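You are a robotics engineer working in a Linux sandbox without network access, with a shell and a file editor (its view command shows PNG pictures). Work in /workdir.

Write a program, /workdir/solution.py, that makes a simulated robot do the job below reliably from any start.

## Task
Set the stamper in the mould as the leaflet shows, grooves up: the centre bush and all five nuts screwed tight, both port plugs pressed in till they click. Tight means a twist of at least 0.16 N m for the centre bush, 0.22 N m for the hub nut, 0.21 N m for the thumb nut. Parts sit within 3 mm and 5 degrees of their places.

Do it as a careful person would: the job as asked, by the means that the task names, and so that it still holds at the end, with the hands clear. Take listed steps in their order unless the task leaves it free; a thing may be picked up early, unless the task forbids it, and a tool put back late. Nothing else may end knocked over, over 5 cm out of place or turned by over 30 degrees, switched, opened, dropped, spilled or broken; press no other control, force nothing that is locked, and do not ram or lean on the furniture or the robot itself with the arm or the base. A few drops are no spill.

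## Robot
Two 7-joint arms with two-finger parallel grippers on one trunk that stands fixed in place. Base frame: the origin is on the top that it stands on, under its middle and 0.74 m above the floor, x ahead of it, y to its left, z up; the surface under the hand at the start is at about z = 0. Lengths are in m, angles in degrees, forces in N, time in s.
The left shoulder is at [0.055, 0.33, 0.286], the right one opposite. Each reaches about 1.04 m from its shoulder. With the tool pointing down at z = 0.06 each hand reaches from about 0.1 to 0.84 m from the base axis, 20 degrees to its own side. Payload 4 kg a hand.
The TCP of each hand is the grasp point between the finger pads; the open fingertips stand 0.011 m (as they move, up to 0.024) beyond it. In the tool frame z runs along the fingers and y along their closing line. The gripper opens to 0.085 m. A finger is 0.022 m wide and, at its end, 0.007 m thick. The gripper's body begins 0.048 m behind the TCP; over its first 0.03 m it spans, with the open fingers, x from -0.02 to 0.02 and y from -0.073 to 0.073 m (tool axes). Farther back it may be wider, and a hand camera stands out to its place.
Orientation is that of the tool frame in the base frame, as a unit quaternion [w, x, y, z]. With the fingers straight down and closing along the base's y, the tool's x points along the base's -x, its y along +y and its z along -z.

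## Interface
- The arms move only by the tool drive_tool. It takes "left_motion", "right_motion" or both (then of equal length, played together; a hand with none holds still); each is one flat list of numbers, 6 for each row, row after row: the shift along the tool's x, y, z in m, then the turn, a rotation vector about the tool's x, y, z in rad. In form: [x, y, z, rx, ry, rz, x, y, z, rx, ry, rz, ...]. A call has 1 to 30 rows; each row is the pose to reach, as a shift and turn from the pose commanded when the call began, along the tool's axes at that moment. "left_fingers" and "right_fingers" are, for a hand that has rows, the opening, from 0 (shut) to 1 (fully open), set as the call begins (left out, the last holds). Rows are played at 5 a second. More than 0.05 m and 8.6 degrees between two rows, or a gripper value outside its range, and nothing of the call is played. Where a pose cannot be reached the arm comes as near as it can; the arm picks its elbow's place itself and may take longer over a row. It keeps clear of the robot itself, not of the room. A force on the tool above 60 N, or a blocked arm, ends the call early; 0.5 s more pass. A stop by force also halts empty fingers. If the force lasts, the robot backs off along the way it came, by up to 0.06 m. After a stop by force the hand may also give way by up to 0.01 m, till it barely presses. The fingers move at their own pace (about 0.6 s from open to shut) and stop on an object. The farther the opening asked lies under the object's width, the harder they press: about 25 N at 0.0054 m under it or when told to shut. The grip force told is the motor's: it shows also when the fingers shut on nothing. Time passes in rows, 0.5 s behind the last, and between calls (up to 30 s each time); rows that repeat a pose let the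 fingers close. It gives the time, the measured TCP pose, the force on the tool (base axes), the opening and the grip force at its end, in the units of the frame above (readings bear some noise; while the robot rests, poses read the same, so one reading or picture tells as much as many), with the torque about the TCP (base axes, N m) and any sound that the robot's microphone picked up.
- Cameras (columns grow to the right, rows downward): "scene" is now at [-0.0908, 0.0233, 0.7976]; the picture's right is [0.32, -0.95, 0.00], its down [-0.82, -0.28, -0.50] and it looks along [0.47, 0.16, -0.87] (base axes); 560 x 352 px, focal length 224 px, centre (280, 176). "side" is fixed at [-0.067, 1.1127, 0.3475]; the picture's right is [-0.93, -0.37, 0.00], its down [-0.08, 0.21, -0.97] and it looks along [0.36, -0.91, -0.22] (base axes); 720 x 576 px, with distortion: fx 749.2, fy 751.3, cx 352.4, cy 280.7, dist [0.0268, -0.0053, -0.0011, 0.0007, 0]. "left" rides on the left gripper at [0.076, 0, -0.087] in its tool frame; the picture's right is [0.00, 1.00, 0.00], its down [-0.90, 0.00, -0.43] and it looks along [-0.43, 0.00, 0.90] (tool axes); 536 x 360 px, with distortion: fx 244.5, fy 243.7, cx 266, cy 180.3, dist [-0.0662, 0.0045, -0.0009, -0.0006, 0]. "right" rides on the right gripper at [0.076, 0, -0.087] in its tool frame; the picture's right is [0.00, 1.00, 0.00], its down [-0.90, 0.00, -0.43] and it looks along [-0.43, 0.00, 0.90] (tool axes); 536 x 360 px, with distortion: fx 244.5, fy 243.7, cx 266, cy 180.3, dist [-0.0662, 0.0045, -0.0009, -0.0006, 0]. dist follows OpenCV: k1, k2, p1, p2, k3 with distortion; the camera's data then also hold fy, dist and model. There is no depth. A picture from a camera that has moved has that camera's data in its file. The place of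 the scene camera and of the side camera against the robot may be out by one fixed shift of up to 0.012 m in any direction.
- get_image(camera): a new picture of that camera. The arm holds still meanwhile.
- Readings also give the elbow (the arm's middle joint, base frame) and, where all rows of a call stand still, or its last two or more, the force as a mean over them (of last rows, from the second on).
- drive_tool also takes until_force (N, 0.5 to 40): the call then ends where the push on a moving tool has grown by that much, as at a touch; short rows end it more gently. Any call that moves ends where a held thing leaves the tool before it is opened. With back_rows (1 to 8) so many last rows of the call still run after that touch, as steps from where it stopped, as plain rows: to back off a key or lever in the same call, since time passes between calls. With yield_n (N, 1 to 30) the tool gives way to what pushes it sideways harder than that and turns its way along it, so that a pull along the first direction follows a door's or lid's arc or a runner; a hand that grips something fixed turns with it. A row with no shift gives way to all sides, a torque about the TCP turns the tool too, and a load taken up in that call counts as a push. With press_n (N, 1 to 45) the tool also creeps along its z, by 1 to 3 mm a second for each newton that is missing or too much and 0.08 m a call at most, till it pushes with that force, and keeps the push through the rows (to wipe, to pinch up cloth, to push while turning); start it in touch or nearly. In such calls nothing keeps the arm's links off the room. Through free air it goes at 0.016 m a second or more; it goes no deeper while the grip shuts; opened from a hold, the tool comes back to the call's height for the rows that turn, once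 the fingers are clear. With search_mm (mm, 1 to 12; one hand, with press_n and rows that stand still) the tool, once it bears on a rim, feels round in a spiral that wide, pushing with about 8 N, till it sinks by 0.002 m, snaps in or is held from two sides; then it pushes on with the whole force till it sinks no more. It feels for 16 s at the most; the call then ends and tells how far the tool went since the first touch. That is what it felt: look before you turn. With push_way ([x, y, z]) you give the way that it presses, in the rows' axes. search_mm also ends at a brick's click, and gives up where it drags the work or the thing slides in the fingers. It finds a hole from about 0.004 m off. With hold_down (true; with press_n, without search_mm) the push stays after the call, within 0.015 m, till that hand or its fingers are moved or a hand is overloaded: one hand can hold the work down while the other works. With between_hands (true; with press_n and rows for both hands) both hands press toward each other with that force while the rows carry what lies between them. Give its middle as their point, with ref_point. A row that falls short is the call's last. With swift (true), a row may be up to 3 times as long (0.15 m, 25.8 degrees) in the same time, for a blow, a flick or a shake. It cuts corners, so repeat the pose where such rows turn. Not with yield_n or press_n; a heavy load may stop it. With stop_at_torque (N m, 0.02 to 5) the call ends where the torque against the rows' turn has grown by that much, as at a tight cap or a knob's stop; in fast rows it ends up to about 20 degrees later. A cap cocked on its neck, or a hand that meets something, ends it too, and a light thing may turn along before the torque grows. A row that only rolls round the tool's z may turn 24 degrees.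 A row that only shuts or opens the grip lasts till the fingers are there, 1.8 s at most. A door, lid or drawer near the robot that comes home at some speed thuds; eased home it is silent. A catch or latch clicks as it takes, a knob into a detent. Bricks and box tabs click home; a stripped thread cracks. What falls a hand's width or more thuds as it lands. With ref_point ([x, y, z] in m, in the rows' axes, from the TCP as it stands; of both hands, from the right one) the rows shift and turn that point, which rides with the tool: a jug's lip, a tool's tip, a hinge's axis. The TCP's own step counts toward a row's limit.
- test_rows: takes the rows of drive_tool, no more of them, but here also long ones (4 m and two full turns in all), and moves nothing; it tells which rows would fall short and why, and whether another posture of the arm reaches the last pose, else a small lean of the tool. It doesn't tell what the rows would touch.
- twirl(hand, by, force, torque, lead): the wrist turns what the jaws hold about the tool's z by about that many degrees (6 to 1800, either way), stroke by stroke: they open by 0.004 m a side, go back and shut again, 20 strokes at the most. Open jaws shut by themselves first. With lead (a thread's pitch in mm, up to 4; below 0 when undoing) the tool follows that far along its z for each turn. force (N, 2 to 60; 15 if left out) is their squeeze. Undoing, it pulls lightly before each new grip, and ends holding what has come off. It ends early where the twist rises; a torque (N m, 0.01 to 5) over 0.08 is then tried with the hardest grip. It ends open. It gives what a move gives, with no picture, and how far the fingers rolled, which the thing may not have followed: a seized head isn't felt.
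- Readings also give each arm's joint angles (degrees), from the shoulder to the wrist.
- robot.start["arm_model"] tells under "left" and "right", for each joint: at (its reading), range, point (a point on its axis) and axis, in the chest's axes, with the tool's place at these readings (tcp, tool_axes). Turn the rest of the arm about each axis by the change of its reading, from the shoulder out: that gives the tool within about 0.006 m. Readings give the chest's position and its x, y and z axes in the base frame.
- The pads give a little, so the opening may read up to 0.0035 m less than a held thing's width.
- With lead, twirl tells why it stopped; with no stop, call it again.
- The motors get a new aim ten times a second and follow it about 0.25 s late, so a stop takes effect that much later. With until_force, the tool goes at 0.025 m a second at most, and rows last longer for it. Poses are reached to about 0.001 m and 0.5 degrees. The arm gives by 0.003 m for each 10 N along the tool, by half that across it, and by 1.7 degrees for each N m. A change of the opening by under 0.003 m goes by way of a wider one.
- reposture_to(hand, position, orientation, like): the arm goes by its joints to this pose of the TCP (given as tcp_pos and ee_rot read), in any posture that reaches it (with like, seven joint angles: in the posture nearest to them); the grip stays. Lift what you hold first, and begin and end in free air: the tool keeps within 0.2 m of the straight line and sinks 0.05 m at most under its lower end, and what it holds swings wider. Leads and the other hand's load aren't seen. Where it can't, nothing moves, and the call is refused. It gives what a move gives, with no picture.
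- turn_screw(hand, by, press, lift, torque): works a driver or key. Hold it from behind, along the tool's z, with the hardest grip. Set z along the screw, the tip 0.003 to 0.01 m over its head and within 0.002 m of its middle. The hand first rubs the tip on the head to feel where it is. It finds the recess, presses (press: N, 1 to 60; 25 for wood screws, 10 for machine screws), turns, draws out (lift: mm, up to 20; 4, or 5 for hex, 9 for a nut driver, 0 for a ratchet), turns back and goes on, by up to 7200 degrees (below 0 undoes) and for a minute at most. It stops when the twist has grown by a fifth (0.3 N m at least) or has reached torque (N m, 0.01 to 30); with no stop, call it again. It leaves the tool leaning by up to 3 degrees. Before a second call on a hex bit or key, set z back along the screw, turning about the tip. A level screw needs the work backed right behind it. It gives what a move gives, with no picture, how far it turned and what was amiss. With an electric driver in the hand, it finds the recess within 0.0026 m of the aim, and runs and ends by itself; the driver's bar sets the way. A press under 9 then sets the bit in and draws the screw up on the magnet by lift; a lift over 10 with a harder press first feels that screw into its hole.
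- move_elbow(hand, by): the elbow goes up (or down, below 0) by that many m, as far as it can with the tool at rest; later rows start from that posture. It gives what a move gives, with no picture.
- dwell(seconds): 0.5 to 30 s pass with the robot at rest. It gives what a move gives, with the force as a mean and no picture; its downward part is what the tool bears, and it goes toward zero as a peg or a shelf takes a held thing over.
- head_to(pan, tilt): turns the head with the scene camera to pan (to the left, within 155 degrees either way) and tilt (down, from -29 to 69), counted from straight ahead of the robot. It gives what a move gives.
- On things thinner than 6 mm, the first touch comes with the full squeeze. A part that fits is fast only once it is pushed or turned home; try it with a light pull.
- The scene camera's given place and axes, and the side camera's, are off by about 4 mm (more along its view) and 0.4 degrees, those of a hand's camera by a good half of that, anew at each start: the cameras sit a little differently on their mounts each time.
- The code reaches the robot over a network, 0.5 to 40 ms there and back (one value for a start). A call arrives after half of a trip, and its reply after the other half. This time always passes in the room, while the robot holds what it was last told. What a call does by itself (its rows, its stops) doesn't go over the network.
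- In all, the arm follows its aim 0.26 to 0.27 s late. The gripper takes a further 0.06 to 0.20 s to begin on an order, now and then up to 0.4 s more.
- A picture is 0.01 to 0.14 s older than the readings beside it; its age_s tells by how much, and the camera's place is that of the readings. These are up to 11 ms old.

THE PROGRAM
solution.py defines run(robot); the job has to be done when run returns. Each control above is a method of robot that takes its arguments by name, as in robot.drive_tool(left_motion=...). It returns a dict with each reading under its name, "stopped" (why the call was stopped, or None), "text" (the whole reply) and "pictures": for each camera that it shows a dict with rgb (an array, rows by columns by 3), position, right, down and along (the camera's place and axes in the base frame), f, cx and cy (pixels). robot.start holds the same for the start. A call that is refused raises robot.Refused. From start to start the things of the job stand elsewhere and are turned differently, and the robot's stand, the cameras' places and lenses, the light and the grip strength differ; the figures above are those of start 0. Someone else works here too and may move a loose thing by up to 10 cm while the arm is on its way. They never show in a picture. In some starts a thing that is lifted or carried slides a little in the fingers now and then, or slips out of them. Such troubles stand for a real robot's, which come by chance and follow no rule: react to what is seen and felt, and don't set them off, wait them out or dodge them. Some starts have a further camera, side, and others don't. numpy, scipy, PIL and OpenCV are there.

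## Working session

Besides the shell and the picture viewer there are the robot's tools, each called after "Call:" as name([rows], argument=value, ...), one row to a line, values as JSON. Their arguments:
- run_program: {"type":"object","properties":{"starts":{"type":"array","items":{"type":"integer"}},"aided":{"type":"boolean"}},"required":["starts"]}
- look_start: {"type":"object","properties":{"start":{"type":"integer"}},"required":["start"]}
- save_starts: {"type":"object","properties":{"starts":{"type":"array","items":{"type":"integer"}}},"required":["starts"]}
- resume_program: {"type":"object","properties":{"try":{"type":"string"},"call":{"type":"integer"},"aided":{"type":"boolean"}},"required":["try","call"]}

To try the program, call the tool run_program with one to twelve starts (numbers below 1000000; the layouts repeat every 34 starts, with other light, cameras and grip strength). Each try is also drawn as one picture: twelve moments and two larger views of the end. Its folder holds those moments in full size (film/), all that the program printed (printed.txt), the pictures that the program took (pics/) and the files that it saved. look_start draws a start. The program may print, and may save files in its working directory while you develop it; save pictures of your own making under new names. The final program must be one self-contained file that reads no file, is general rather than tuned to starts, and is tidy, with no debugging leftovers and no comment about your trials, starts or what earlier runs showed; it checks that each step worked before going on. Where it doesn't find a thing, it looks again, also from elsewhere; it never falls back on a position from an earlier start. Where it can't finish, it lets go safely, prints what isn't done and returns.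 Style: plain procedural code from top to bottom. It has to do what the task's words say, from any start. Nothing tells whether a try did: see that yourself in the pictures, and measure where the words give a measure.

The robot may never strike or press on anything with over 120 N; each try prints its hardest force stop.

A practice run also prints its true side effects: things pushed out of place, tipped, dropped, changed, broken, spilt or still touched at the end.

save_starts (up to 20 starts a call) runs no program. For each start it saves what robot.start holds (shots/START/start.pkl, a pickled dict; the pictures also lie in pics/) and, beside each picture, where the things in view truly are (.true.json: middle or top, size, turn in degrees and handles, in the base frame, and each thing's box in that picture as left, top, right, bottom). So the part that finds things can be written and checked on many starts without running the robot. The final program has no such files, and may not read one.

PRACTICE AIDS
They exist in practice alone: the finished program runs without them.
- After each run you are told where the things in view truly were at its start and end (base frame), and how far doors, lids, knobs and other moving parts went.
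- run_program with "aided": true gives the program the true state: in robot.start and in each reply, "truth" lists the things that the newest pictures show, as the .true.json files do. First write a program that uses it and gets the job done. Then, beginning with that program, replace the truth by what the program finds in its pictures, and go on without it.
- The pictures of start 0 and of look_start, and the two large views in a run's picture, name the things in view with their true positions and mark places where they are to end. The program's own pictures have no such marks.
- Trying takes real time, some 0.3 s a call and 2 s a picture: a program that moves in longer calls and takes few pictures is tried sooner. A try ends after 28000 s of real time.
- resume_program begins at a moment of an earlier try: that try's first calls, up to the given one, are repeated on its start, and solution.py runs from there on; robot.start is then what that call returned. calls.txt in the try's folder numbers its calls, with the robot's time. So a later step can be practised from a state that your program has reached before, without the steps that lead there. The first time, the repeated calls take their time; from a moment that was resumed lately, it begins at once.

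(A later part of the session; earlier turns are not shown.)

```bash
cd /workdir && cat src/6_job.py; cat dev/h_base.py dev/x2.py
```

```text
# ---------------------------------------------------------------------------------------------
# The job
# ---------------------------------------------------------------------------------------------

def wake_up(robot):
    state.clear()
    state.update(robot=robot, readings=robot.start, mould=dict(kind='mould', pose=None), clicks=0)
    state['things'] = [state['mould']]
    for hand in HANDS:
        shoulder = np.array(robot.start['arm_model'][hand]['point'][0]) * [1, 1, 0] + robot.start['chest position']
        state[hand] = {'shoulder': shoulder, 'camera error': np.eye(4), 'gap': FULL_GAP, 'load': None, 'parked': False}
        take_over_pose(hand, 0.001)
        state[hand]['bias'] = reading(hand, 'tcp_pos') - state[hand]['pose'][:3, 3]
    for hand in sorted(HANDS, key=lambda hand: -SIDE[hand] * state[hand]['pose'][1, 3]):
        park(hand)


def is_at(part, seat, play):
    """Whether the part is known to stand in the seat, or up to `play` higher."""
    if not part['sure']:
        return False
    off = inverse(seat) @ part['pose']
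    x, y, z = middle_of(dict(part, pose=off)) - [0, 0, height_of(part['kind']) / 2]
    turned = part['kind'] == 'ring' and abs((yaw_of(off) + 45) % 90 - 45) > 2
    lean = 1.5 if is_large(part['kind']) else 8
    return np.hypot(x, y) < 0.003 and -0.003 < z < play + 0.0025 and tilt_of(off) < lean and not turned


def glance(hand, part, seat):
    """Sees from where the hand is whether the part stands about in the seat."""
    pose, score = match([snap(hand)], model_of(part), seat, (1, 1, 3, 1.5, 1.5, 0.5))
    part.update(pose=pose, sure=score > least_match(part['kind']))


def install(part, place):
    """Does one step of the leaflet, from wherever the part is and wherever it may get to."""
    kind = part['kind']
    rim, rest, home = state['mould']['pose'] @ shift(*np.multiply(place, MM), np.multiply(PARTS[kind]['levels'], MM))
    play, clicks = rest[2, 3] - home[2, 3], state['clicks']
    for _ in range(10):
        if not (part['sure'] and part['pose'] is not None or seek(part)):
            raise RuntimeError(f'the {kind} is nowhere to be seen')
        if not is_at(part, home, play):
            hand = move(part, like_poses(kind, rest), rim[2, 3] - rest[2, 3])
            if hand is None:
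                continue
            if kind != 'pin':
                glance(hand, part, rest)
                part['sure'] = is_at(part, home, play)
                if not part['sure']:
                    continue
        part.update(pose=rest, sure=False)
        if 'thread' in PARTS[kind] and not (screw_tight(part, home) and press_home(part, home, 4)):
            continue
        if kind == 'pin' and not press_home(part, home, 4):
            continue
        if 'plug' in kind and not (press_home(part, home, 25) and state['clicks'] > clicks):
            continue
        part.update(pose=home, done=True)
        return
    raise RuntimeError(f'the {kind} does not go home')


def next_part(kind):
    """One of the parts of that kind that are not yet in the mould."""
    return next(part for part in state['things'] if part['kind'] == kind and not part.get('done'))


def run(robot):
    to_do = list(STEPS)
    try:
        wake_up(robot)
        survey(find_mould())
        while to_do:
            kind, place = to_do[0]
            install(next_part(kind), place)
            to_do.pop(0)
    except (RuntimeError, robot.Refused) as trouble:
        print(f'Stopped: {trouble}.')
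    for hand in HANDS:
        if not state[hand]['parked']:
            park(hand)
    print('Not done: ' + ', '.join(kind for kind, _ in to_do) + '.' if to_do else 'The stamper is set.')

# ---- dev harness ----
import time, pickle, traceback
np.set_printoptions(precision=1,suppress=True,linewidth=200)
LOG=open('log.txt','w'); RD=open('rd.txt','w'); T0=time.time(); DEV={'n':0,'truth':None,'t':{}}
def log(*a): print('%4d %4d'%(state.get('readings',{}).get('clock',0),time.time()-T0),*a,file=LOG,flush=True)
def short(s):
    for a,b in (("the force on the tool changed by as much as was asked; the commanded pose now lies on the row's line, as far along as the tool got",'TOUCH'),('; the commanded pose is now the measured one',' =M'),('it sank and bears again, or is held from two sides','SANK'),('hand out of reach, approached as far as the arm can','OOR'),('tool went since the first touch','went'),('the twist at the wrist rose to the torque asked for','TORQUE')): s=s.replace(a,b)
    return s
def extra(r): return short(' | '.join(l for l in r['text'].split('\n') if l and not l.startswith(('left_','right_','chest','head pan','clock','left joints','right joints','stops so','truth'))))
class Spy:
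    def __init__(s,r): s._r=r; s.start=r.start; s.Refused=r.Refused; DEV['truth']=r.start.get('truth')
    def __getattr__(s,n):
        def f(**k):
            t=time.time()
            if t-T0>DEV.get('limit',400): raise TimeoutError('dev limit')
            try: r=getattr(s._r,n)(**k)
            except s.Refused as e: log('REFUSED',n,e); raise
            DEV['n']+=1; d=DEV['t'].setdefault(n,[0,0]); d[0]+=1; d[1]+=time.time()-t
            if 'left_joint angles' in r:
                h=k.get('hand') or ('left' if 'left_motion' in k else 'right')
                print(DEV['n'],'%.1f'%r['clock'],n[:6],h[0],'<'.join(f.name for f in traceback.extract_stack()[-2:-6:-1] if f.name not in('g','drive')),'p',np.round(np.array(r[h+'_tcp_pos'])*1000,1).tolist(),'F',r[h+'_wrist_force'],'M',r[h+'_moment'],'gap %.1f'%(r[h+'_finger_gap']*1000),'J',[round(x) for x in r[h+'_joint angles']],short(str(r['stopped'] or ''))[:40],file=RD,flush=True)
            if n=='get_image': DEV['truth']=r.get('truth')
            elif n=='test_rows':
                if any('fall short' in x for x in r): log('   test:',[str(v)[:130] for x,v in r.items() if 'fall short' in x])
            elif extra(r): log('   ! #%d'%DEV['n'],extra(r)[:330])
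            return r
        return f
def brief(h): return f"p={position_of(h)*1000} F={reading(h,'wrist_force')} M={np.round(reading(h,'moment')*100)} gap={reading(h,'finger_gap')*1000:.1f} g={reading(h,'grip_force')}"
def pstr(P): return 'None' if P is None else f"{P[:3,3]*1000} tilt {tilt_of(P):.1f} yaw {yaw_of(P):.1f}"
NAMES={'bush':'centre bush','stamper':'nickel stamper','hub nut':'hub nut','pin':'centre pin','sleeve':'spacer sleeve','ring':'clamp ring','thumb nut':'thumb nut','pillar':'guide pillar','red plug':'red port plug','blue plug':'blue port plug'}
def true_near(kind,p):
    T=[t for t in DEV['truth'] or [] if t['name']==NAMES.get(kind)]
    return min(T,key=lambda t:length(np.array(t['centre'])-p)) if T else None
def tstr(kind,p):
    t=true_near(kind,p); return 'no truth' if t is None else f"T={np.array(t['centre'])*1000} yaw {t['yaw']} tilt {t['tilt']}"
_snap=snap
def snap(hand):
    v=_snap(hand); p={k:x for k,x in v['picture'].items() if k!='rgb'}
    pickle.dump(dict(hand=hand,picture=p,png=cv2.imencode('.png',v['picture']['rgb'][...,::-1])[1],err=state[hand]['camera error'],gap=float(reading(hand,'finger_gap')),truth=DEV['truth'],tag=DEV.get('tag'),things=[dict(t) for t in state['things']],load=state[hand]['load'],by=[f.name for f in traceback.extract_stack()[-6:-1]]),open('v%04d.pkl'%DEV['n'],'wb'))
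    return v
# full job with logging
def terr(k,P):
    if P is None: return 'None'
    if k not in NAMES: return pstr(P)
    c=middle_of(dict(kind=k,pose=P)); t=true_near(k,c)
    return f"c={c*1000} tilt {tilt_of(P):.0f}"+('' if t is None else f"/{t['tilt']} err={(c-t['centre'])*1000}")
import sys
_match=match
def match(views,model,pose,spread,frame=None):
    P,sc=_match(views,model,pose,spread,frame); by=sys._getframe(1).f_code.co_name
    if by in('pick_up','measure_grip','glance','examine'):
        o=''
        if by=='measure_grip':
            a,b=inverse(frame)@pose,inverse(frame)@P; o=f"d={(middle_of(dict(kind=model[0],pose=b))-middle_of(dict(kind=model[0],pose=a)))*1000} {angle_between(a,b):.1f}deg"
        log(f"  {by} #{DEV['n']} {sc:.2f}",terr(model[0],P),o)
    return P,sc
def spy(name,before=None,after=None):
    f=globals()[name]
    def g(*a,**k):
        if before: log(name,before(*a,**k))
        r=f(*a,**k)
        if after and (r or name!='reach_for'): log(' '+name,'->',after(r,*a,**k))
        return r
    globals()[name]=g
spy('find_mould',None,lambda r:pstr(state['mould']['pose']))
spy('scan',None,lambda r,s,d,v:f'{len(v)} views')
spy('sweep_part',None,lambda r,v,p,c,rad:f"{p['kind']} #{DEV['n']} "+(terr(p['kind'],r[0][0])+' '+' '.join('%.2f/%.0f/%.0f'%(f,tilt_of(P),length(P[:2,3]-r[0][0][:2,3])*1000) for P,f in r[:5]) if r else 'nothing'))
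spy('find_trays',None,lambda r,v:[pstr(t['pose']) for t in state['things'] if t['kind'] in TRAY_SLOTS])
spy('examine',None,lambda r,p,g:f"{r} {terr(p['kind'],p['pose'])}")
spy('seek',lambda p:p['kind'],lambda r,p:r)
spy('reach_for',None,lambda r,p,g,c:f"{r} {to_polar(r,state[r]['pose'])[1:]} cramped={c} span={p['gaps'][0]*1000:.0f} to {g[0,:3,3]*1000}" if r else None)
spy('pick_up',None,lambda r,h,p:f"{r} {brief(h)}")
spy('let_go',lambda h:f"foot={held_pose(h)[2,3]*1000:.1f} {brief(h)}")
spy('put',None,lambda r,*a:r)
spy('screw_tight',None,lambda r,*a:r)
spy('press_home',None,lambda r,*a:f"{r} clicks {state['clicks']}")
_rise=rise
def rise(hand,by,**k):
    if sys._getframe(1).f_code.co_name in('put','press_home'): log('  before rise',brief(hand))
    return _rise(hand,by,**k)
_install=install
def install(part,place):
    if part['kind'] not in DEV.get('only',PARTS): return
    DEV['tag']=part['kind']; log('=====',part['kind'],place)
    if DEV.get('quick') and part['kind']=='thumb nut' and (place!=STUDS[0] or DEV['quick']==2): PARTS['thumb nut'].pop('thread',None); PARTS['thumb nut']['levels']=(83,79,79)
    try: _install(part,place)
    except RuntimeError as e:
        log('FAILED',e); part['done']=True
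        if 'arm cannot' in str(e): raise
        if any(state[h]['load'] for h in HANDS): raise

_drive=drive; RNG=np.random.default_rng()
def drive(hand,poses,gap=None,**o):
    L=state[hand]['load']
    if L and sys._getframe(1).f_code.co_name=='travel' and len(poses)>5 and not L.get('tried'):
        L['tried']=1
        if RNG.random()<DEV.get('drop',{}).get(L['kind'],0):
            k=RNG.integers(1,len(poses)-3); _drive(hand,poses[:k]); log('DROP',L['kind'],held_pose(hand)[:3,3]*1000); _drive(hand,poses[k:k+3],L['gaps'][0]+(.03 if L['kind']=='ring' else .008)); rise(hand,.06); set_fingers(hand,0)
            return 'the held thing left the tool'
    return _drive(hand,poses,gap,**o)
exp=run
def run(robot):
    try: exp(Spy(robot))
    except Exception: log(traceback.format_exc())
    log({k:(v[0],round(v[1])) for k,v in DEV['t'].items()})
```

```bash
cd /workdir && ls dev runs | head -120; cat dev/S dev/T dev/L; cat dev/ed.py dev/off.py dev/st.py dev/v.py
```

```text
dev:
L
S
T
ba0.py
build.sh
cal14.pkl
col0.py
drop.py
ed.py
fit0.py
geo.py
h_base.py
lay.py
leaflet.png
lib0.py
mont.py
moulds.pkl
mv.py
off.py
ortho.py
show.sh
sol.py
st.py
t1.py
t2.py
t3.py
t4.py
t5.py
t6.py
t7.py
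v.py
x1.py
x2.py
x3.py

runs:
003_start1
004_start1
005_start1
005_start19
006_start1
007_start1
008_start1
009_start1
010_start1
011_start1
012_start1
013_start1
014_start0
014_start15
014_start2
014_start20
014_start25
014_start26
014_start3
014_start32
014_start4
014_start6
014_start7
014_start9
015_start1
015_start2
015_start7
016_start0
016_start1
016_start15
016_start2
017_start11
017_start5
018_start15
018_start20
018_start6
018_start9
019_start9
020_start15
020_start2
020_start20
020_start5
020_start6
020_start9
021_start0
021_start14
021_start15
021_start20
021_start25
021_start26
021_start3
021_start6
#!/bin/sh
# summary of a run number
for d in /workdir/runs/$1_start*; do echo "== $(basename $d): $(grep -E '=====' $d/log.txt | awk '{printf "%s@%s ",substr($4,1,3),$1}') end@$(tail -1 $d/log.txt | cut -c1-10)"; grep -E 'FAILED|Error|REFUSED| seek [a-z]|heard: [^s]|left the tool|put -> F|pick_up -> F|press_home -> F|screw_tight -> F|60 N|blocked' $d/log.txt | sed -E 's/  +/ /g' | cut -c1-${3:-120} | head -${2:-8}; done
#!/bin/sh
# usage: dev/T run t0 t1 [file=log] [width]: log lines between sim times
if [ "${4:-log}" = log ]; then c=1; else c=2; fi
awk -v a=$2 -v b=$3 -v c=$c '$c>=a && $c<=b' /workdir/runs/$1/${4:-log}.txt | sed -E 's/row [0-9, ]+\(/(/; s/\(1 is at the shoulder\)//; s/  +/ /g; s/\[ /[/g; s/, /,/g' | awk '/test:|OOR/{if(++n>2)next} !/test:|OOR/{n=0} 1' | cut -c1-${5:-170} | head -${6:-45}
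#!/bin/sh
# usage: dev/L run_start [from-pattern] [max lines]
awk -v p="${2:-.}" '$0~p{f=1} f' /workdir/runs/$1/log.txt | sed -E 's/row [0-9, ]+\(/(/; s/\(1 is at the shoulder\)//; s/  +/ /g; s/\[ /[/g' | awk '/test:|OOR/{if(++n>2)next} !/test:|OOR/{n=0} 1' | cut -c1-${4:-170} | head -${3:-40}
import glob
def path(n): return glob.glob('/workdir/src/%s_*.py'%n)[0] if isinstance(n,int) else '/workdir/'+n
def sub(p,*pairs):
    p=path(p); s=open(p).read()
    for a,b in zip(pairs[::2],pairs[1::2]):
        assert s.count(a)==1,(p,a,s.count(a)); s=s.replace(a,b)
    open(p,'w').write(s)
def fn(p,name,new):
    """replace a whole top-level function"""
    import re
    p=path(p); s=open(p).read(); a=s.index('\ndef %s('%name)+1; m=re.search(r'\n\n\n(?=\S)',s[a:]); b=a+m.end() if m else len(s)
    open(p,'w').write(s[:a]+((new.strip('\n')+('\n\n\n' if m else '\n')) if new else '')+s[b:])
import sys,pickle,glob,json,time; sys.path.insert(0,'/workdir/dev')
from sol import *
import sol, geo
np.set_printoptions(precision=2,suppress=True,linewidth=200)
def reset():
    state.clear(); state['mould']=dict(kind='mould',pose=None); state['things']=[state['mould']]
    for h in HANDS: state[h]={'shoulder':np.array([.06,.33*SIDE[h],.286]),'camera error':np.eye(4),'load':None}
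    for h in HANDS: state[h]['pose']=from_polar(h,[.42,105*SIDE[h],.28,0,0,0])
def draw(view,items,sc=2,crop=None,mask=True):
    im=view['picture']['rgb'][...,::-1].copy()
    if mask: im[cv2.morphologyEx(view['free'],cv2.MORPH_GRADIENT,np.ones((2,2)))>0]=(255,128,0)
    im=cv2.resize(im,None,fx=sc,fy=sc,interpolation=cv2.INTER_CUBIC)
    for i,(kind,pose) in enumerate(items):
        for u in project(view,placed(pose,outline(kind,eye_in(view,pose))[:,:3])): cv2.circle(im,tuple(int(v) for v in ((u+.5)*sc-.5)*16),16,[(0,255,0),(255,0,255),(0,255,255)][i%3],-1,cv2.LINE_AA,4)
    if crop is not None:
        c,r=crop; im=cv2.getRectSubPix(im,(int(2*r*sc),int(2*r*sc)),(float(c[0]*sc),float(c[1]*sc)))
    return im
def tile(ims,n,f='/tmp/m.png'):
    h=max(i.shape[0] for i in ims); w=max(i.shape[1] for i in ims); W=np.zeros((h*-(-len(ims)//n),w*n,3),np.uint8)
    for k,i in enumerate(ims): W[h*(k//n):h*(k//n)+i.shape[0],w*(k%n):w*(k%n)+i.shape[1]]=i
    cv2.imwrite(f,W)
reset()
def lv(f,things=True):
    d=pickle.load(open(f,'rb')); d['picture']['rgb']=cv2.imdecode(d['png'],1)[...,::-1].copy(); state[d['hand']]['camera error']=d['err']
    if things: state['things']=d['things']; state['mould']=d['things'][0]
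    v=hand_view(d['hand'],d['picture'],d['gap']); v['d']=d; return v
NAMES={'bush':'centre bush','stamper':'nickel stamper','hub nut':'hub nut','pin':'centre pin','sleeve':'spacer sleeve','ring':'clamp ring','thumb nut':'thumb nut','pillar':'guide pillar','red plug':'red port plug','blue plug':'blue port plug'}
def terr(T,k,P):
    c=middle_of(dict(kind=k,pose=P)); T=[t for t in T if t['name']==NAMES[k]]
    if not T: return f'{c*1000} tilt {tilt_of(P):.0f}'
    t=min(T,key=lambda t:length(t['centre']-c)); return f"{np.round((c-t['centre'])*1000,1)} tilt {tilt_of(P):.0f}/{t['tilt']}"
# stats of match lines per part
import sys,glob,re,numpy as np,collections
S=collections.defaultdict(list)
for run in sorted(sum([glob.glob('/workdir/runs/'+a+'*') for a in sys.argv[1:]],[])):
    k=None
    for l in open(run+'/log.txt'):
        m=re.search(r'===== (.*) \(',l)
        if m: k=m[1]
        m=re.search(r'(pick_up|measure_grip|glance|examine) #(\d+) ([-\d.]+) c=.* tilt (\d+)/(\d+) err=\[(.*?)\]',l)
        if m:
            e=np.array(m[6].split(),float); S[k,m[1]].append((float(m[3]),np.hypot(*e[:2]),abs(e[2]),min(abs(int(m[4])-int(m[5])),abs(180-int(m[4])-int(m[5]))),run.split('start')[1]+':'+m[2]))
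for (k,w),v in S.items():
    a=np.array([x[:4] for x in v]); print(f"{k:9} {w[:7]:7} n={len(v):2} score {np.median(a[:,0]):.2f} min {np.sort(a[:,0])[:2]} {v[a[:,0].argmin()][4]:7} xy {np.median(a[:,1]):.1f}/{a[:,1].max():.1f} {v[a[:,1].argmax()][4]:7} z {np.median(a[:,2]):.1f}/{a[:,2].max():.1f} tilt {a[:,3].max():.0f}")
# usage: v.py run n1 n2 ... [r=crop radius] : crops around the load / tool
from off import *
run=sys.argv[1]; o=dict(a.split('=') for a in sys.argv[2:] if '=' in a); ims=[]
for n in [a for a in sys.argv[2:] if '=' not in a]:
    r=run
    if ':' in n: r,n=n.split(':'); r=run.split('_')[0]+'_start'+r
    v=lv('/workdir/runs/%s/v%04d.pkl'%(r,int(n))); L=v['d']['load']
    items=[(L['kind'],v['tool']@L['in hand'])] if L and o.get('d','1')=='1' else []
    c=project(v,placed(v['tool'],[0,0,float(o.get('z',.04))]))[0]; R=int(o.get('r',60))
    ims.append(draw(v,items,float(o.get('s',3)),(c,R) if R else None,False))
tile(ims,int(o.get('n',4)))
```

```bash
cd /workdir && python3 dev/st.py 021_ ; dev/S 021 14 110
```

```text
bush      pick_up n=10 score 0.91 min [0.71 0.88] 0:143   xy 0.5/1.2 3:77    z 0.2/0.5 tilt 1
bush      measure n=18 score 0.90 min [0.69 0.71] 0:121   xy 0.7/1.3 25:87   z 0.8/1.9 tilt 1
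bush      glance  n= 7 score 0.84 min [0.73 0.79] 0:155   xy 0.9/1.4 14:103  z 0.8/0.9 tilt 1
stamper   pick_up n= 9 score 0.98 min [0.96 0.97] 25:121  xy 0.6/0.8 3:113   z 0.2/0.6 tilt 0
stamper   measure n=17 score 0.87 min [0.75 0.76] 20:153  xy 0.7/1.2 3:117   z 0.6/1.4 tilt 1
stamper   glance  n= 8 score 0.77 min [0.74 0.76] 25:133  xy 0.7/1.1 15:180  z 0.2/0.7 tilt 0
hub nut   pick_up n=15 score 0.96 min [0.86 0.93] 20:199  xy 0.6/1.5 15:187  z 0.2/0.6 tilt 2
hub nut   measure n=28 score 0.86 min [0.74 0.77] 20:203  xy 0.9/1.4 20:545  z 0.3/1.3 tilt 3
hub nut   glance  n=12 score 0.95 min [0.87 0.87] 20:211  xy 0.6/0.8 20:270  z 0.4/1.1 tilt 1
sleeve    pick_up n=40 score 0.96 min [0.04 0.11] 6:384   xy 0.7/21.8 6:384   z 0.5/1.1 tilt 4
sleeve    measure n=58 score 0.90 min [0.73 0.74] 0:260   xy 0.6/1.7 0:305   z 0.2/0.9 tilt 1
sleeve    glance  n=27 score 0.79 min [0.63 0.63] 0:265   xy 0.9/1.7 6:217   z 0.9/1.8 tilt 1
ring      pick_up n= 7 score 0.89 min [0.81 0.83] 26:292  xy 1.1/1.5 6:506   z 0.2/0.4 tilt 0
ring      measure n=16 score 0.81 min [0.74 0.78] 15:332  xy 0.8/1.7 6:513   z 0.8/7.0 tilt 4
ring      glance  n= 7 score 0.91 min [0.89 0.9 ] 25:376  xy 0.5/1.2 0:331   z 0.4/0.6 tilt 0
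thumb nut pick_up n=36 score 1.01 min [0.79 0.85] 0:441   xy 0.7/1.8 26:353  z 0.0/0.9 tilt 1
thumb nut measure n=64 score 0.94 min [0.72 0.77] 0:448   xy 0.9/1.7 15:421  z 0.4/1.4 tilt 4
thumb nut glance  n=27 score 0.97 min [0.81 0.91] 0:453   xy 0.7/1.1 26:335  z 0.3/1.2 tilt 1
pillar    pick_up n=26 score 0.59 min [0.01 0.03] 14:539  xy 1.2/221.2 3:414   z 0.1/42.0 tilt 90
red plug  pick_up n=13 score 0.90 min [0.8  0.81] 26:518  xy 0.9/2.5 15:673  z 0.3/1.0 tilt 3
red plug  measure n=28 score 0.77 min [0.58 0.58] 0:519   xy 1.0/2.5 15:677  z 0.7/3.3 tilt 4
red plug  glance  n= 7 score 0.75 min [0.69 0.74] 6:942   xy 0.8/1.4 25:584  z 0.8/4.3 tilt 3
pillar    measure n=33 score 0.58 min [0.19 0.35] 14:579  xy 0.9/17.8 14:579  z 0.6/16.5 tilt 2
pillar    glance  n= 9 score 0.88 min [0.7  0.77] 15:654  xy 0.7/1.3 26:432  z 1.3/2.0 tilt 1
== 021_start0: bus@109 sta@364 hub@386 pin@521 sle@552 sle@573 sle@594 sle@616 rin@638 thu@686 thu@704 thu@721 thu@856 pil@878 pil@902 red@945 blu@1068  end@1119 1193 
 153 299 put -> False
 155 300 seek bush
 211 357 seek bush
 735 818 put -> False
 738 819 seek thumb nut
 882 940 pick_up -> False p=[144.3 449.5 148.5] F=[0.6 0. 0.4] M=[-1. -1. 1.] gap=33.7 g=0.1
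 882 940 seek pillar
 902 999 FAILED no hand can get at the pillar
 935 1012 pick_up -> False p=[157.4 512. 147.8] F=[-0.2 0.4 -0.6] M=[-1. 2. 1.] gap=32.9 g=0.0
 935 1012 seek pillar
 945 1077 FAILED no hand can get at the pillar
 945 1077 seek red plug
1014 1118 seek red plug
1068 1157 seek blue plug
== 021_start14: bus@119 sta@284 hub@305 pin@448 sle@477 sle@498 sle@570 sle@594 rin@615 thu@650 thu@682 thu@791 thu@817 pil@835 pil@940 red@1045 blu@1088  end@1133 1153 
 514 621 put -> False
 517 622 seek sleeve
 694 782 ! #351 stopped in row 7 (left hand): the held thing left the tool =M
 696 782 put -> False
 699 783 seek thumb nut
 759 838 seek thumb nut
 850 909 put -> False
 853 910 seek pillar
 902 961 seek pillar
 943 995 pick_up -> False p=[126.9 72.1 148.4] F=[-0.5 0.5 0.9] M=[-1. -4. 1.] gap=33.3 g=0.1
 943 995 seek pillar
1008 1057 seek pillar
1045 1087 seek red plug
1088 1121 seek blue plug
== 021_start15: bus@122 sta@289 hub@352 pin@557 sle@599 sle@652 sle@673 sle@695 rin@717 thu@745 thu@763 thu@814 thu@831 pil@905 pil@954 red@1234 blu@1287  end@1361 1402 
 297 423 ! #138 stopped in row 8 (left hand): the held thing left the tool =M
 299 424 put -> False
 302 426 seek stamper
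 571 653 put -> False
 574 655 seek pin
 599 726 FAILED no hand can get at the pin
 777 863 put -> False
 780 864 seek thumb nut
 846 920 put -> False
 848 921 seek thumb nut
 924 986 put -> False
 927 987 seek pillar
 954 1072 FAILED no hand can get at the pillar
1000 1094 put -> False
== 021_start20: bus@110 sta@206 hub@249  end@3622 3611 
 154 318 put -> False
 156 319 seek bush
 206 384 FAILED no hand can get at the bush
 266 424 put -> False
 268 425 seek hub nut
 769 892 screw_tight -> False
 769 892 seek hub nut
1249 1321 screw_tight -> False
1249 1321 seek hub nut
1727 1730 screw_tight -> False
1727 1730 seek hub nut
2192 2185 screw_tight -> False
2192 2185 seek hub nut
2670 2641 screw_tight -> False
== 021_start25: bus@101 sta@271 hub@294 pin@553 sle@583 sle@604 sle@625 sle@687 rin@710 thu@740 thu@801 thu@819 thu@836 pil@854 pil@875 red@914 blu@1033  end@1086 1082 
 310 431 put -> False
 312 432 seek hub nut
 506 604 press_home -> False clicks 0
 506 604 seek hub nut
 640 714 put -> False
 643 715 seek sleeve
 755 817 put -> False
 757 818 seek thumb nut
 914 944 seek red plug
 948 973 seek red plug
 980 998 seek red plug
1033 1043 seek blue plug
== 021_start26: bus@117 sta@281 hub@305 pin@450 sle@490 sle@532 sle@553 sle@576 rin@611 thu@641 thu@659 thu@676 thu@694 pil@756 pil@781 red@802 blu@1004  end@1060 1057 
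 709 782 put -> False
 712 784 seek thumb nut
 802 863 seek red plug
 871 907 seek red plug
 911 941 put -> False
 922 950 seek red plug
1004 1015 seek blue plug
== 021_start3: bus@102 sta@264 hub@287 pin@468 sle@499 sle@527 sle@548 sle@570 rin@592 thu@620 thu@657 thu@675 thu@693 pil@712 pil@799 red@855 blu@941  end@1053 1090 
 421 514 press_home -> False clicks 0
 421 514 seek hub nut
 727 784 put -> False
 730 786 seek pillar
 802 852 pick_up -> False p=[251.4 30. 148.5] F=[0.1 0.1 0.3] M=[ 3. 1. -2.] gap=33.4 g=0.2
 802 852 seek pillar
 855 945 FAILED no hand can get at the pillar
 855 945 seek red plug
 941 1001 seek blue plug
 981 1029 put -> False
 984 1031 seek blue plug
== 021_start6: bus@102 sta@262 hub@285 pin@419 sle@450 sle@470 sle@492 sle@571 rin@967 thu@992 thu@1010 thu@1071 thu@1136 pil@1175 pil@1421 red@1603 blu@1706  end@1811 1827 
 504 614 ! #227 heard: thud
 509 616 put -> False
 511 617 seek sleeve
 584 690 ! #282 stopped in row 7 (left hand): the held thing left the tool =M
 587 690 put -> False
 589 691 seek sleeve
 634 739 pick_up -> False p=[206. 570.3 92.6] F=[-0.6 0.4 0.7] M=[-3. 0. -1.] gap=24.0 g=0.0
 634 739 seek sleeve
 664 770 ! #325 stopped in row 18 (left hand): the held thing left the tool =M
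 672 776 pick_up -> False p=[232.5 564.6 92.6] F=[-1.3 -1.8 0.9] M=[ 0. -2. -7.] gap=24.3 g=1.3
 672 776 seek sleeve
 702 805 pick_up -> False p=[233. 574.4 91.6] F=[-1.1 0.3 0.4] M=[ 5. -1. -7.] gap=23.7 g=0.1
 702 805 seek sleeve
 757 859 pick_up -> False p=[249.1 643.6 93.9] F=[-3.7 1.8 2.6] M=[ 0. -4. -1.] gap=23.2 g=0.0
```

View /workdir/start0/pics/000_scene.png

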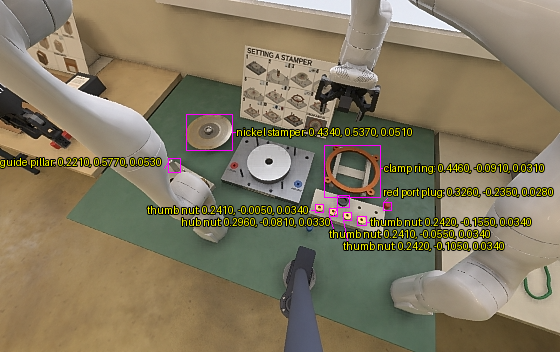

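```bash
cd /workdir && dev/T 021_start15 555 600 log 190; echo; dev/T 021_start15 905 1234 log 170 60
```

```text
 556 643 before rise p=[359.7 -168.8 109.4] F=[-0.4 0. 3.2] M=[1. -2. 1.] gap=0.1 g=18.0
 557 644 press_home -> True clicks 0
 557 644 ===== pin (0,0)
 560 646 reach_for -> right [68.7 0.1 1.3 -0. -0. ] cramped=False span=7 to [358.6 -169.5 41. ]
 560 646 pick_up #230 1.12 [221.6 146.7 0. ] tilt 0.0 yaw 63.3 
 566 650 pick_up -> True p=[232.3 116.8 108.3] F=[-0.4 -0.1 0.5] M=[-4. 0. -1.] gap=7.1 g=21.6
 567 651 DROP pin [244. 106.8 41.9]
 571 653 put -> False
 571 653 let_go foot=120.5 p=[319.7 3.1 194.1] F=[0. -0.8 0.3] M=[1. 1. -2.] gap=0.0 g=18.4
 574 655 seek pin
 582 662 scan -> 4 views
 582 664 find_trays -> ['[221.7 146.9 0. ] tilt 0.0 yaw 63.3','[253.6 -503.7 0. ] tilt 0.0 yaw 84.8']
 582 670 sweep_part -> pin #252 c=[436.3 -7.7 3.7] tilt 87/66 err=[160.3 -86.7 -14.3] 0.48/87/0 0.48/87/0 0.42/90/3 0.41/89/3 0.40/90/142
 599 683 sweep_part -> pin #261 c=[402. -12.7 8.1] tilt 90/66 err=[126. -91.7 -9.9] 0.67/90/0 0.67/90/0 0.66/89/36 0.51/90/37 0.51/90/37
 599 683 examine -> True c=[402. -12.7 8.1] tilt 90/66 err=[126. -91.7 -9.9]
 599 683 seek -> True
 599 726 FAILED no hand can get at the pin
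 599 726 ===== sleeve (82,82)

 905 971 put -> True
 905 972 glance #474 0.96 c=[276.5 -87.3 86.6] tilt 0/0 err=[-0.5 0.7 -0.4] 
 905 972 ===== pillar (85,135)
 910 977 reach_for -> right [67.7 0.1 32.3 -0. -0. ] cramped=False span=22 to [443.7 -34.6 10. ]
 910 977 pick_up #480 0.83 c=[289.4 224.9 53. ] tilt 0/0 err=[0.4 0.9 0. ] 
 917 982 measure_grip #484 0.61 c=[288.6 225.3 82.9] tilt 0/0 err=[-0.4 0.3 -0.1] d=[0.2 -0. 0.3] 0.3deg
 917 982 pick_up -> True p=[288.5 224.4 109.6] F=[-0.7 0.8 -1.7] M=[2. -2. -2.] gap=21.8 g=21.8
 919 983 DROP pillar [349.4 157.1 43. ]
 924 986 put -> False
 924 986 let_go foot=102.5 p=[411. 59.2 174.1] F=[0. -0.6 -1.1] M=[2. 0. 2.] gap=0.0 g=16.7
 927 987 seek pillar
 936 995 scan -> 4 views
 936 998 find_trays -> ['[221.6 146.8 0. ] tilt 0.0 yaw 63.2','[253.6 -503.8 0. ] tilt 0.0 yaw 84.7']
 936 1010 sweep_part -> pillar #503 c=[401.8 127.3 10.2] tilt 89/90 err=[-1.2 0.3 -0.8] 0.50/89/0 0.50/89/0 0.40/88/9 0.37/93/5 0.35/96/222
 954 1023 sweep_part -> pillar #512 c=[401.8 127.7 11.4] tilt 91/90 err=[-1.2 0.7 0.4] 0.57/91/0 0.56/90/0 0.36/87/2 0.35/91/109 0.30/86/107
 954 1023 examine -> True c=[401.8 127.7 11.4] tilt 91/90 err=[-1.2 0.7 0.4]
 954 1023 seek -> True
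 954 1072 FAILED no hand can get at the pillar
 954 1072 ===== pillar (85,-135)
 987 1084 reach_for -> right [68.1 0.1 61.9 0. -0. ] cramped=False span=22 to [443.5 -304.6 10. ]
 987 1085 pick_up #515 0.74 c=[262.1 172. 53. ] tilt 0/0 err=[-0.9 1. -0. ] 
 993 1089 measure_grip #519 0.53 c=[263.2 171.7 81.3] tilt 1/0 err=[-0.8 0.7 -0.7] d=[-0.2 0. 0.2] 0.5deg
 993 1089 pick_up -> True p=[263. 171.7 108.8] F=[1.2 -0.7 -2. ] M=[-1. -2. 1.] gap=22.0 g=21.7
 996 1092 DROP pillar [344.4 -21.5 73.4]
1000 1094 put -> False
1000 1094 let_go foot=171.5 p=[415. -101.4 243.5] F=[0. 0.3 0.1] M=[2. 3. 0.] gap=0.0 g=16.1
1002 1096 seek pillar
1012 1104 scan -> 4 views
1012 1105 find_trays -> ['[221.6 146.8 0. ] tilt 0.0 yaw 63.2','[253.6 -503.8 0. ] tilt 0.0 yaw 84.7']
1012 1116 sweep_part -> pillar #540 c=[467.1 -197.6 29.9] tilt 93/90 err=[16.1 -273.6 18.9] 0.52/93/0 0.46/91/107 0.45/91/107 0.42/95/18 0.35/88/133
1036 1130 sweep_part -> pillar #549 c=[468. -167.3 31.3] tilt 95/90 err=[17. -243.3 20.3] 0.37/95/0 0.37/89/56 0.33/93/31 0.23/175/36 0.22/173/49
1036 1130 examine -> False None
1048 1139 sweep_part -> pillar #558 c=[406.2 -78.2 38. ] tilt 87/90 err=[-44.8 -154.2 27. ] 0.40/87/0 0.30/93/8 0.26/96/9 0.24/79/22 0.21/92/45
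1048 1139 examine -> False None
1077 1159 scan -> 12 views
1077 1165 find_trays -> ['[221.9 147. 0. ] tilt 0.0 yaw -116.7','[253.6 -503.8 0. ] tilt 0.0 yaw 84.7']
1077 1202 sweep_part -> pillar #582 c=[449.9 77.2 10.2] tilt 92/90 err=[-1.1 1.2 -0.8] 0.56/92/0 0.55/92/0 0.40/88/213 0.39/88/105 0.39/88/105
1122 1224 sweep_part -> pillar #592 c=[450.1 76.8 11.1] tilt 91/90 err=[-0.9 0.8 0.1] 0.60/91/0 0.58/90/0 0.40/89/105 0.39/90/104 0.23/170/43
1122 1224 examine -> True c=[450.1 76.8 11.1] tilt 91/90 err=[-0.9 0.8 0.1]
1122 1224 seek -> True
1137 1234 reach_for -> right [42.2 0.1 131.1 5.6 0. ] cramped=False span=22 to [423.6 310.5 11. ]
1137 1235 pick_up #599 0.53 c=[450.3 76.9 11.1] tilt 91/90 err=[-0.7 0.9 0.1] 
1143 1239 measure_grip #603 0.58 c=[450.4 76.9 39.1] tilt 91/90 err=[0.4 0.9 -0.9] d=[0.3 -0. 0.5] 0.3deg
1143 1239 pick_up -> True p=[472.5 74.7 56. ] F=[-1.2 -0.9 -1.2] M=[3. -6. 3.] gap=21.2 g=22.4
1151 1247 measure_grip #609 0.58 c=[379.2 311.8 23.8] tilt 90/90 err=[0.2 -0.2 -1.2] d=[-0.1 0. 0.3] 0.4deg
1154 1249 let_go foot=10.2 p=[390.2 291.2 27.4] F=[-0.9 -0.2 0.5] M=[9. 3. 4.] gap=21.2 g=22.1
1156 1251 put -> True
1156 1251 seek pillar
1182 1268 sweep_part -> pillar #628 c=[381.7 311.5 10.8] tilt 89/90 err=[2.7 1.5 -0.2] 0.50/89/0 0.49/91/1 0.49/90/0 0.49/91/0 0.49/90/1
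1182 1268 examine -> True c=[381.7 311.5 10.8] tilt 89/90 err=[2.7 1.5 -0.2]
1182 1268 seek -> True
1199 1279 reach_for -> right [43.8 0.1 78. 44.3 0. ] cramped=False span=22 to [443.5 -304.6 10. ]
1199 1280 pick_up #636 0.59 c=[382.6 312.1 10.8] tilt 89/90 err=[3.6 2.1 -0.2] 
1205 1284 measure_grip #640 0.53 c=[382.9 314.2 39.7] tilt 88/90 err=[-1.1 0.2 0.7] d=[1.8 -0. 1.2] 1.5deg
1205 1284 pick_up -> True p=[399.3 285.3 54.2] F=[0.2 -0.2 -2.4] M=[-7. -5. -2.] gap=21.8 g=21.7
1218 1294 measure_grip #647 0.62 c=[442.7 -304.2 82.2] tilt 1/2 err=[-0.3 -0.2 0.2] d=[0.9 -0. 0.8] 0.8deg
1219 1296 ! #649 stopped in (right hand): TOUCH
1221 1304 ! #650 the right went: [-0.0011,0.0014,-0.019] | stopped in (right hand): SANK =M
1230 1304 let_go foot=9.9 p=[450. -314.8 89.7] F=[0.2 -1.3 -0.1] M=[-1. 0. -1.] gap=21.7 g=22.1
1234 1306 put -> True
```

```bash
cd /workdir && dev/T 021_start3 712 856 log 170 50; echo; grep -E "FAILED" runs/021_start6/log.txt
```

```text
 712 773 put -> True
 712 774 glance #347 0.95 c=[277.8 -188.1 87.4] tilt 0/0 err=[0.8 -0.1 0.4] 
 712 774 ===== pillar (85,135)
 715 776 reach_for -> right [64.3 0.1 -4.3 -0. -0. ] cramped=False span=22 to [444.8 -134.7 10. ]
 715 777 pick_up #350 0.84 c=[302.1 168.8 53. ] tilt 0/0 err=[0.1 -0.2 -0. ] 
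 722 782 measure_grip #354 0.61 c=[298.4 170.3 82.5] tilt 0/0 err=[0.4 -0.7 -0.5] d=[-0.5 -0. 0.4] 0.2deg
 722 782 pick_up -> True p=[297. 168. 110.8] F=[0.8 0.6 -2.7] M=[0. 3. -4.] gap=21.7 g=27.8
 723 782 DROP pillar [307.3 161. 45.5]
 727 784 put -> False
 727 784 let_go foot=121.2 p=[376. 73.3 194.3] F=[-0.3 -0.1 0.8] M=[1. 0. 2.] gap=0.0 g=22.9
 730 786 seek pillar
 742 797 scan -> 5 views
 742 800 find_trays -> ['[274.9 69.5 0. ] tilt 0.0 yaw -89.2','[198.7 -615.8 0. ] tilt 0.0 yaw 104.3']
 742 809 sweep_part -> pillar #378 c=[299.4 109.6 67.3] tilt 180/0 err=[0.4 -0.4 14.3] 0.71/180/0 0.70/180/0 0.52/0/1 0.50/1/1 0.47/89/138
 772 830 sweep_part -> pillar #391 c=[299.7 109.6 53.3] tilt 0/0 err=[0.7 -0.4 0.3] 0.82/0/0 0.69/180/0 0.69/180/0 0.45/0/0 0.23/178/24
 772 830 examine -> True c=[299.7 109.6 53.3] tilt 0/0 err=[0.7 -0.4 0.3]
 772 830 seek -> True
 780 834 reach_for -> right [61.3 0.1 68.7 0.1 0.2] cramped=False span=22 to [444.8 -134.7 10. ]
 780 835 pick_up #397 0.80 c=[299.6 109.9 53.3] tilt 0/0 err=[0.6 -0.1 0.3] 
 787 840 measure_grip #401 0.61 c=[300.1 110.6 83.4] tilt 0/0 err=[1.1 -0.4 -0.6] d=[0.1 -0. 0.6] 0.3deg
 787 840 pick_up -> True p=[299.9 111.5 110.8] F=[0.2 0.4 -1.7] M=[-1. 0. 0.] gap=22.1 g=28.1
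 790 842 measure_grip #404 0.50 c=[445.3 -133.9 85. ] tilt 0/0 err=[0.3 -0.9 -1. ] d=[-0.4 0. 0.2] 0.1deg
 791 844 ! #406 stopped in (right hand): TOUCH
 793 847 ! #407 the right went: [-0.0006,-0.0008,-0.0172] | stopped in (right hand): SANK =M
 796 847 let_go foot=9.6 p=[444.9 -134. 82.1] F=[0.1 -0.4 -3.3] M=[-1. -2. -5.] gap=22.1 g=27.9
 799 849 put -> True
 799 850 glance #411 0.88 c=[444.9 -135.4 53.2] tilt 0/0 err=[-0.1 -0.4 -1.8] 
 799 850 ===== pillar (85,-135)
 802 851 reach_for -> right [62.1 0.1 67.9 -0. -0. ] cramped=False span=22 to [444.7 -404.7 10. ]
 802 852 pick_up #414 0.05 c=[249.1 30.1 53. ] tilt 0/90 err=[-153.9 -158.9 42. ] 
 802 852 pick_up -> False p=[251.4 30. 148.5] F=[0.1 0.1 0.3] M=[3. 1. -2.] gap=33.4 g=0.2
 802 852 seek pillar
 811 860 sweep_part -> pillar #423 c=[232.3 24.4 18.7] tilt 89/90 err=[-170.7 -164.6 7.7] 0.37/89/0 0.36/90/19 0.33/88/111 0.32/90/54 0.22/96/40
 811 860 examine -> False c=[250.5 29.2 53. ] tilt 0/90 err=[-152.5 -159.8 42. ]
 829 872 scan -> 5 views
 829 875 find_trays -> ['[275.4 69.6 0. ] tilt 0.0 yaw -89.2','[198.7 -615.8 0. ] tilt 0.0 yaw 104.3']
 829 884 sweep_part -> pillar #440 c=[318.5 -86. 11.1] tilt 86/0 err=[-126.5 49. -43.9] 0.27/86/0 0.26/87/10 0.25/96/82 0.24/91/113 0.23/92/106
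 855 898 sweep_part -> pillar #452 c=[231.6 2.1 15.4] tilt 90/90 err=[-171.4 -186.9 4.4] 0.49/90/0 0.32/92/107 0.20/87/89 0.20/86/56 0.19/91/59
 855 898 examine -> True c=[231.6 2.1 15.4] tilt 90/90 err=[-171.4 -186.9 4.4]
 855 898 seek -> True
 855 945 FAILED no hand can get at the pillar
 855 945 ===== red plug (-45,135)
 855 945 seek red plug

 967 1074 FAILED the sleeve does not go home
1136 1236 FAILED no hand can get at the thumb nut
1421 1528 FAILED no hand can get at the pillar
```

```bash
cd /workdir && dev/T 021_start6 1080 1136 log 170 14; cat dev/drop.py; grep -h "left the tool\|thud" runs/0{14,15,16,17,18,19,20,21}_*/log.txt | wc -l
```

```text
1081 1169 put -> False
1081 1169 let_go foot=84.3 p=[352.6 78.2 113.8] F=[1.8 1.8 0.4] M=[-24. 20. 4.] gap=0.2 g=26.8
1084 1170 seek thumb nut
1090 1175 scan -> 3 views
1090 1177 find_trays -> ['[319.9 657.9 0. ] tilt 0.0 yaw -111.0','[158.8 -74.5 0. ] tilt 0.0 yaw 98.8']
1090 1178 sweep_part -> thumb nut #606 c=[276.6 176.9 83.6] tilt 92/0 err=[-0.4 28.9 -3.4] 0.31/92/0 0.24/94/2 0.23/92/44 0.22/88/167 0.20/88/16
1110 1192 scan -> 9 views
1110 1197 find_trays -> ['[319.9 657.9 0. ] tilt 0.0 yaw -111.0','[159.1 -75.1 0. ] tilt 0.0 yaw 98.7']
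1110 1205 sweep_part -> thumb nut #624 c=[225.6 -83.5 12.7] tilt 90/90 err=[-0.4 -0.5 -0.3] 0.80/90/0 0.79/91/0 0.62/175/5 0.62/175/5 0.53/5/5
1136 1220 sweep_part -> thumb nut #636 c=[225.1 -83.2 12.2] tilt 90/90 err=[-0.9 -0.2 -0.8] 0.83/90/0 0.83/90/0 0.53/1/8 0.53/11/7 0.47/87/12
1136 1220 examine -> True c=[225.1 -83.2 12.2] tilt 90/90 err=[-0.9 -0.2 -0.8]
1136 1220 seek -> True
1136 1236 FAILED no hand can get at the thumb nut
1136 1236 ===== thumb nut (-82,82)
from lay import *
rng=np.random.default_rng(int(sys.argv[1])); out=[]
for n in range(int(sys.argv[2])):
    s=rng.integers(34); P=layout(s); i=rng.choice([0,2,3,4,5,6,7,9,10,11,12,13,14,15,15,13])
    for k,pl in STEPS[:i]: P[k].pop()['pose']=seat_of(k,pl,2)
    k,pl=STEPS[i]; part=P[k].pop(); seat=seat_of(k,pl); H,=relief([0],without=part,keep_out=False); body=np.vstack(pieces(k)); body=np.vstack([body*[1,1,f]+[0,0,(1-f)*height_of(k)/2] for f in (1,.6,.2)]); a=part['pose'][:3,3]
    def ok(p,z): h=height_at(H,placed(p,body)); return h.max()<=z+1e-4 and (h>z-1e-4).mean()>.8
    while True:
        c=a+(seat[:3,3]-a)*rng.random()+rng.normal(0,.05,3); z=float(height_at(H,c)); R=resting_poses(k)
        w={'bush':(.2,.05),'hub nut':(.9,0),'sleeve':(.15,0),'thumb nut':(.4,.5),'red plug':(.02,.15)}.get(k,(0,0)); u=rng.random()
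        p=shift(*c[:2],z)@turn('z',rng.random()*360)@R[0 if u<w[0] else 1 if u<sum(w) else 2]
        if z<.06 and not .04<z<.05 and c[0]>0 and c[0]<seat_of(k,(0,0))[0,3]+.15 and ok(p,z): break
    wall=0
    if rng.random()<.5:
        d=rotated(p,np.array([0,1.,0]))*rng.choice([-1,1])*.001
        for j in range(120):
            if not ok(shift(*d)@p,z) or not 0<p[0,3]<.5: wall=1; break
            p=shift(*d)@p
    part['pose']=p; t=time.time(); m=middle_of(part)*1000; r=dry(part,seat)
    print(s,k,m.round(),'rel',(m-seat_of(k,(0,0))[:3,3]*1000).round()[:2],'tilt %.0f dir %.0f'%(tilt_of(p),angle_of(p[1,2],p[0,2])),'wall'*wall,r,round(time.time()-t),'s',flush=True)
16
```

```bash
cd /workdir && for f in runs/0{14,15,16,17,18,19,20,21}_*/log.txt; do awk -v f=$(basename $(dirname $f)) '/=====/{k=$4} /DROP/{d=$1} /left the tool|thud/{if($1-d>8){print f,k,$0; w=1}} w&&/sweep_part/{print "      ",$0; w=0}' $f; done | sed -E 's/  +/ /g; s/stopped in//; s/the held thing//' | cut -c1-130; cat dev/lay.py
```

```text
015_start2 142 198 ! #155  row 13 (left hand):  left the tool =M
016_start15 101 79 ! #72 heard: thud |  row 9 (right hand):  left the tool =M
020_start15 sleeve 533 693 ! #254  row 13 (right hand):  left the tool =M
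 546 711 sweep_part -> sleeve #269 c=[ 372.4 -169.9 89.4] tilt 83/0 err=[-68.6 -81.9 45.4] 0.37/83/0 0.36/90/9 0.33/83/1 0.31/89/1
020_start15 sleeve 697 889 ! #355  row 3 (left hand):  left the tool =M
 708 900 sweep_part -> sleeve #367 c=[221.6 202.7 41. ] tilt 0/0 err=[-0.4 0.7 -1. ] 0.96/0/0 0.96/0/0 0.96/0/0 0.96/0/0 0.52/82/1
020_start15 ring 773 965 ! #410  row 5 (right hand):  left the tool =M
 787 982 sweep_part -> ring #425 c=[ 488.9 -520. 31.2] tilt 0/0 err=[-0.1 -0. 0.2] 1.06/0/0 1.06/0/0 1.06/0/0 1.06/0/0 1.06/0/0
020_start15 ring 815 1011 ! #444  row 5 (right hand):  left the tool =M
020_start5 sleeve 587 715 ! #281  row 8 (left hand):  left the tool =M
 603 734 sweep_part -> sleeve #298 c=[263.5 391.8 34.3] tilt 89/90 err=[0.5 0.8 0.3] 0.91/89/0 0.90/90/0 0.90/90/0 0.90/90/0 0.90/
021_start14 thumb 694 782 ! #351  row 7 (left hand):  left the tool =M
 714 801 sweep_part -> thumb nut #372 c=[ 316.5 -289.5 12.8] tilt 90/90 err=[ 0.5 -0.5 -0.2] 0.76/90/0 0.75/90/0 0.66/83/19 0.64/9
021_start15 stamper 297 423 ! #138  row 8 (left hand):  left the tool =M
 311 436 sweep_part -> stamper #153 c=[481. 172.3 51. ] tilt 0/0 err=[-1. 0.3 0. ] 1.05/0/0 1.05/0/0 1.04/0/0 1.04/0/0 1.04/0/0
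021_start6 sleeve 584 690 ! #282  row 7 (left hand):  left the tool =M
 600 707 sweep_part -> sleeve #297 c=[205.2 570.3 32.8] tilt 90/90 err=[-1.8 1.3 -1.2] 0.57/90/0 0.54/89/31 0.53/88/31 0.31/84/70 
021_start6 sleeve 664 770 ! #325  row 18 (left hand):  left the tool =M
 686 787 sweep_part -> sleeve #342 c=[232.3 572.2 33.2] tilt 89/90 err=[-0.7 -0.8 -0.8] 0.85/89/0 0.84/89/0 0.83/89/0 0.39/88/22 0
021_start6 thumb 1079 1168 ! #594  row 9 (left hand):  left the tool =M
 1090 1178 sweep_part -> thumb nut #606 c=[276.6 176.9 83.6] tilt 92/0 err=[-0.4 28.9 -3.4] 0.31/92/0 0.24/94/2 0.23/92/44 0.22/88
021_start6 pillar 1381 1451 ! #767  row 8 (left hand):  left the tool =M
 1392 1466 sweep_part -> pillar #779 c=[267. 605.3 11.3] tilt 83/90 err=[31. 65.3 0.3] 0.57/83/0 0.47/85/126 0.43/88/124 0.38/98/2
from off import *
import os
def mould_of(s):
    f='/workdir/dev/moulds.pkl'; D=pickle.load(open(f,'rb')) if os.path.exists(f) else {}
    if s not in D:
        reset(); p=pickle.load(open(f'/workdir/shots/{s}/start.pkl','rb'))['pictures']['scene']; v=make_view(p,camera_pose(p))
        spots=np.column_stack(grid(np.arange(0.2,0.6,0.012),np.arange(-0.55,0.55,0.012),0))
        D[s]=sweep_large([v],state['mould'],spots,np.arange(-24,25,6),(8,8,0,0,0,3))[0]; pickle.dump(D,open(f,'wb'))
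    return D[s]
def layout(s):
    M,sc=mould_of(s); reset(); T=json.load(open(f'/workdir/shots/{s}/pics/000_scene.true.json'))['things']
    M=shift(round((M[0,3]-.01)/.05)*.05+.01,round((M[1,3]-.03)/.05)*.05+.03); state['mould']['pose']=M; P={}
    for t in T:
        k=[a for a,b in NAMES.items() if b==t['name']][0]; c=t['centre']
        th=dict(kind=k,pose=shift(*c)@turn('z',t['yaw'])@turn('y',t['tilt'])@shift(z=-height_of(k)/2)); state['things'].append(th); P.setdefault(k,[]).append(th)
    state['things']+=[dict(kind='sleeve tray',pose=P['sleeve'][1]['pose']@shift(0,-.025,-.0265)),dict(kind='nut tray',pose=P['thumb nut'][2]['pose']@shift(0,-.025,-.026))]
    for k in('ring','stamper'): p=P[k][0]['pose']; add_thing(k+' stand',shift(*p[:2,3])@turn('z',(yaw_of(p)+45)%90-45))
    for h in HANDS: state[h]['parked']=True
    return P
def fake_travel(hand,goal,gap=None,then=()):
    if not routes(hand,state[hand]['pose'],goal,gap or .03,state[hand]['load']): return False
    state[hand].update(pose=goal,parked=False); o=OTHER[hand]; state[o].update(parked=True,pose=from_polar(o,[.42,100*SIDE[o],.25,0,0,0])); state['then']=then; return True
sol.travel=fake_travel
def dry(part,seat):
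    o=''; goals=like_poses(part['kind'],seat)
    for _ in range(4):
        for cramped,targets in ((c,t) for c in (False,True) for t in itertools.chain([goals],stopovers(part,goals))):
            h=reach_for(part,targets,cramped)
            if h: break
        else: return o+'NONE'
        pick,place=state['then'][0][0],state['then'][2][0]; o+=f"{h[0].upper() if cramped else h[0]}{'e' if part['gaps'][0]!=PARTS[part['kind']]['width']*MM else ''}{180-tilt_of(pick):.0f}"
        part['pose']=place@part['in hand']; state[h]['pose']=above(place,.06)
        if targets is goals: return o
        o+=f'/{180-tilt_of(place):.0f}>'
    return o+'LOOP'
def seat_of(k,pl,i=1): return state['mould']['pose']@shift(pl[0]*MM,pl[1]*MM,PARTS[k]['levels'][i]*MM)
if __name__=='__main__':
  for s in map(int,sys.argv[1:]):
    P=layout(s); t0=time.time(); o=f"{s} {state['mould']['pose'][:2,3]} {mould_of(s)[1]:.2f}"; last=None
    for k,pl in STEPS[:-1]:
        part=P[k].pop(); r=dry(part,seat_of(k,pl)); part['pose']=seat_of(k,pl,2)
        if len(r)>3 or r[0].isupper() or int(r[1:])>24: o+=f' {k}:{r}'
    print(o,round(time.time()-t0),'s',flush=True)
```

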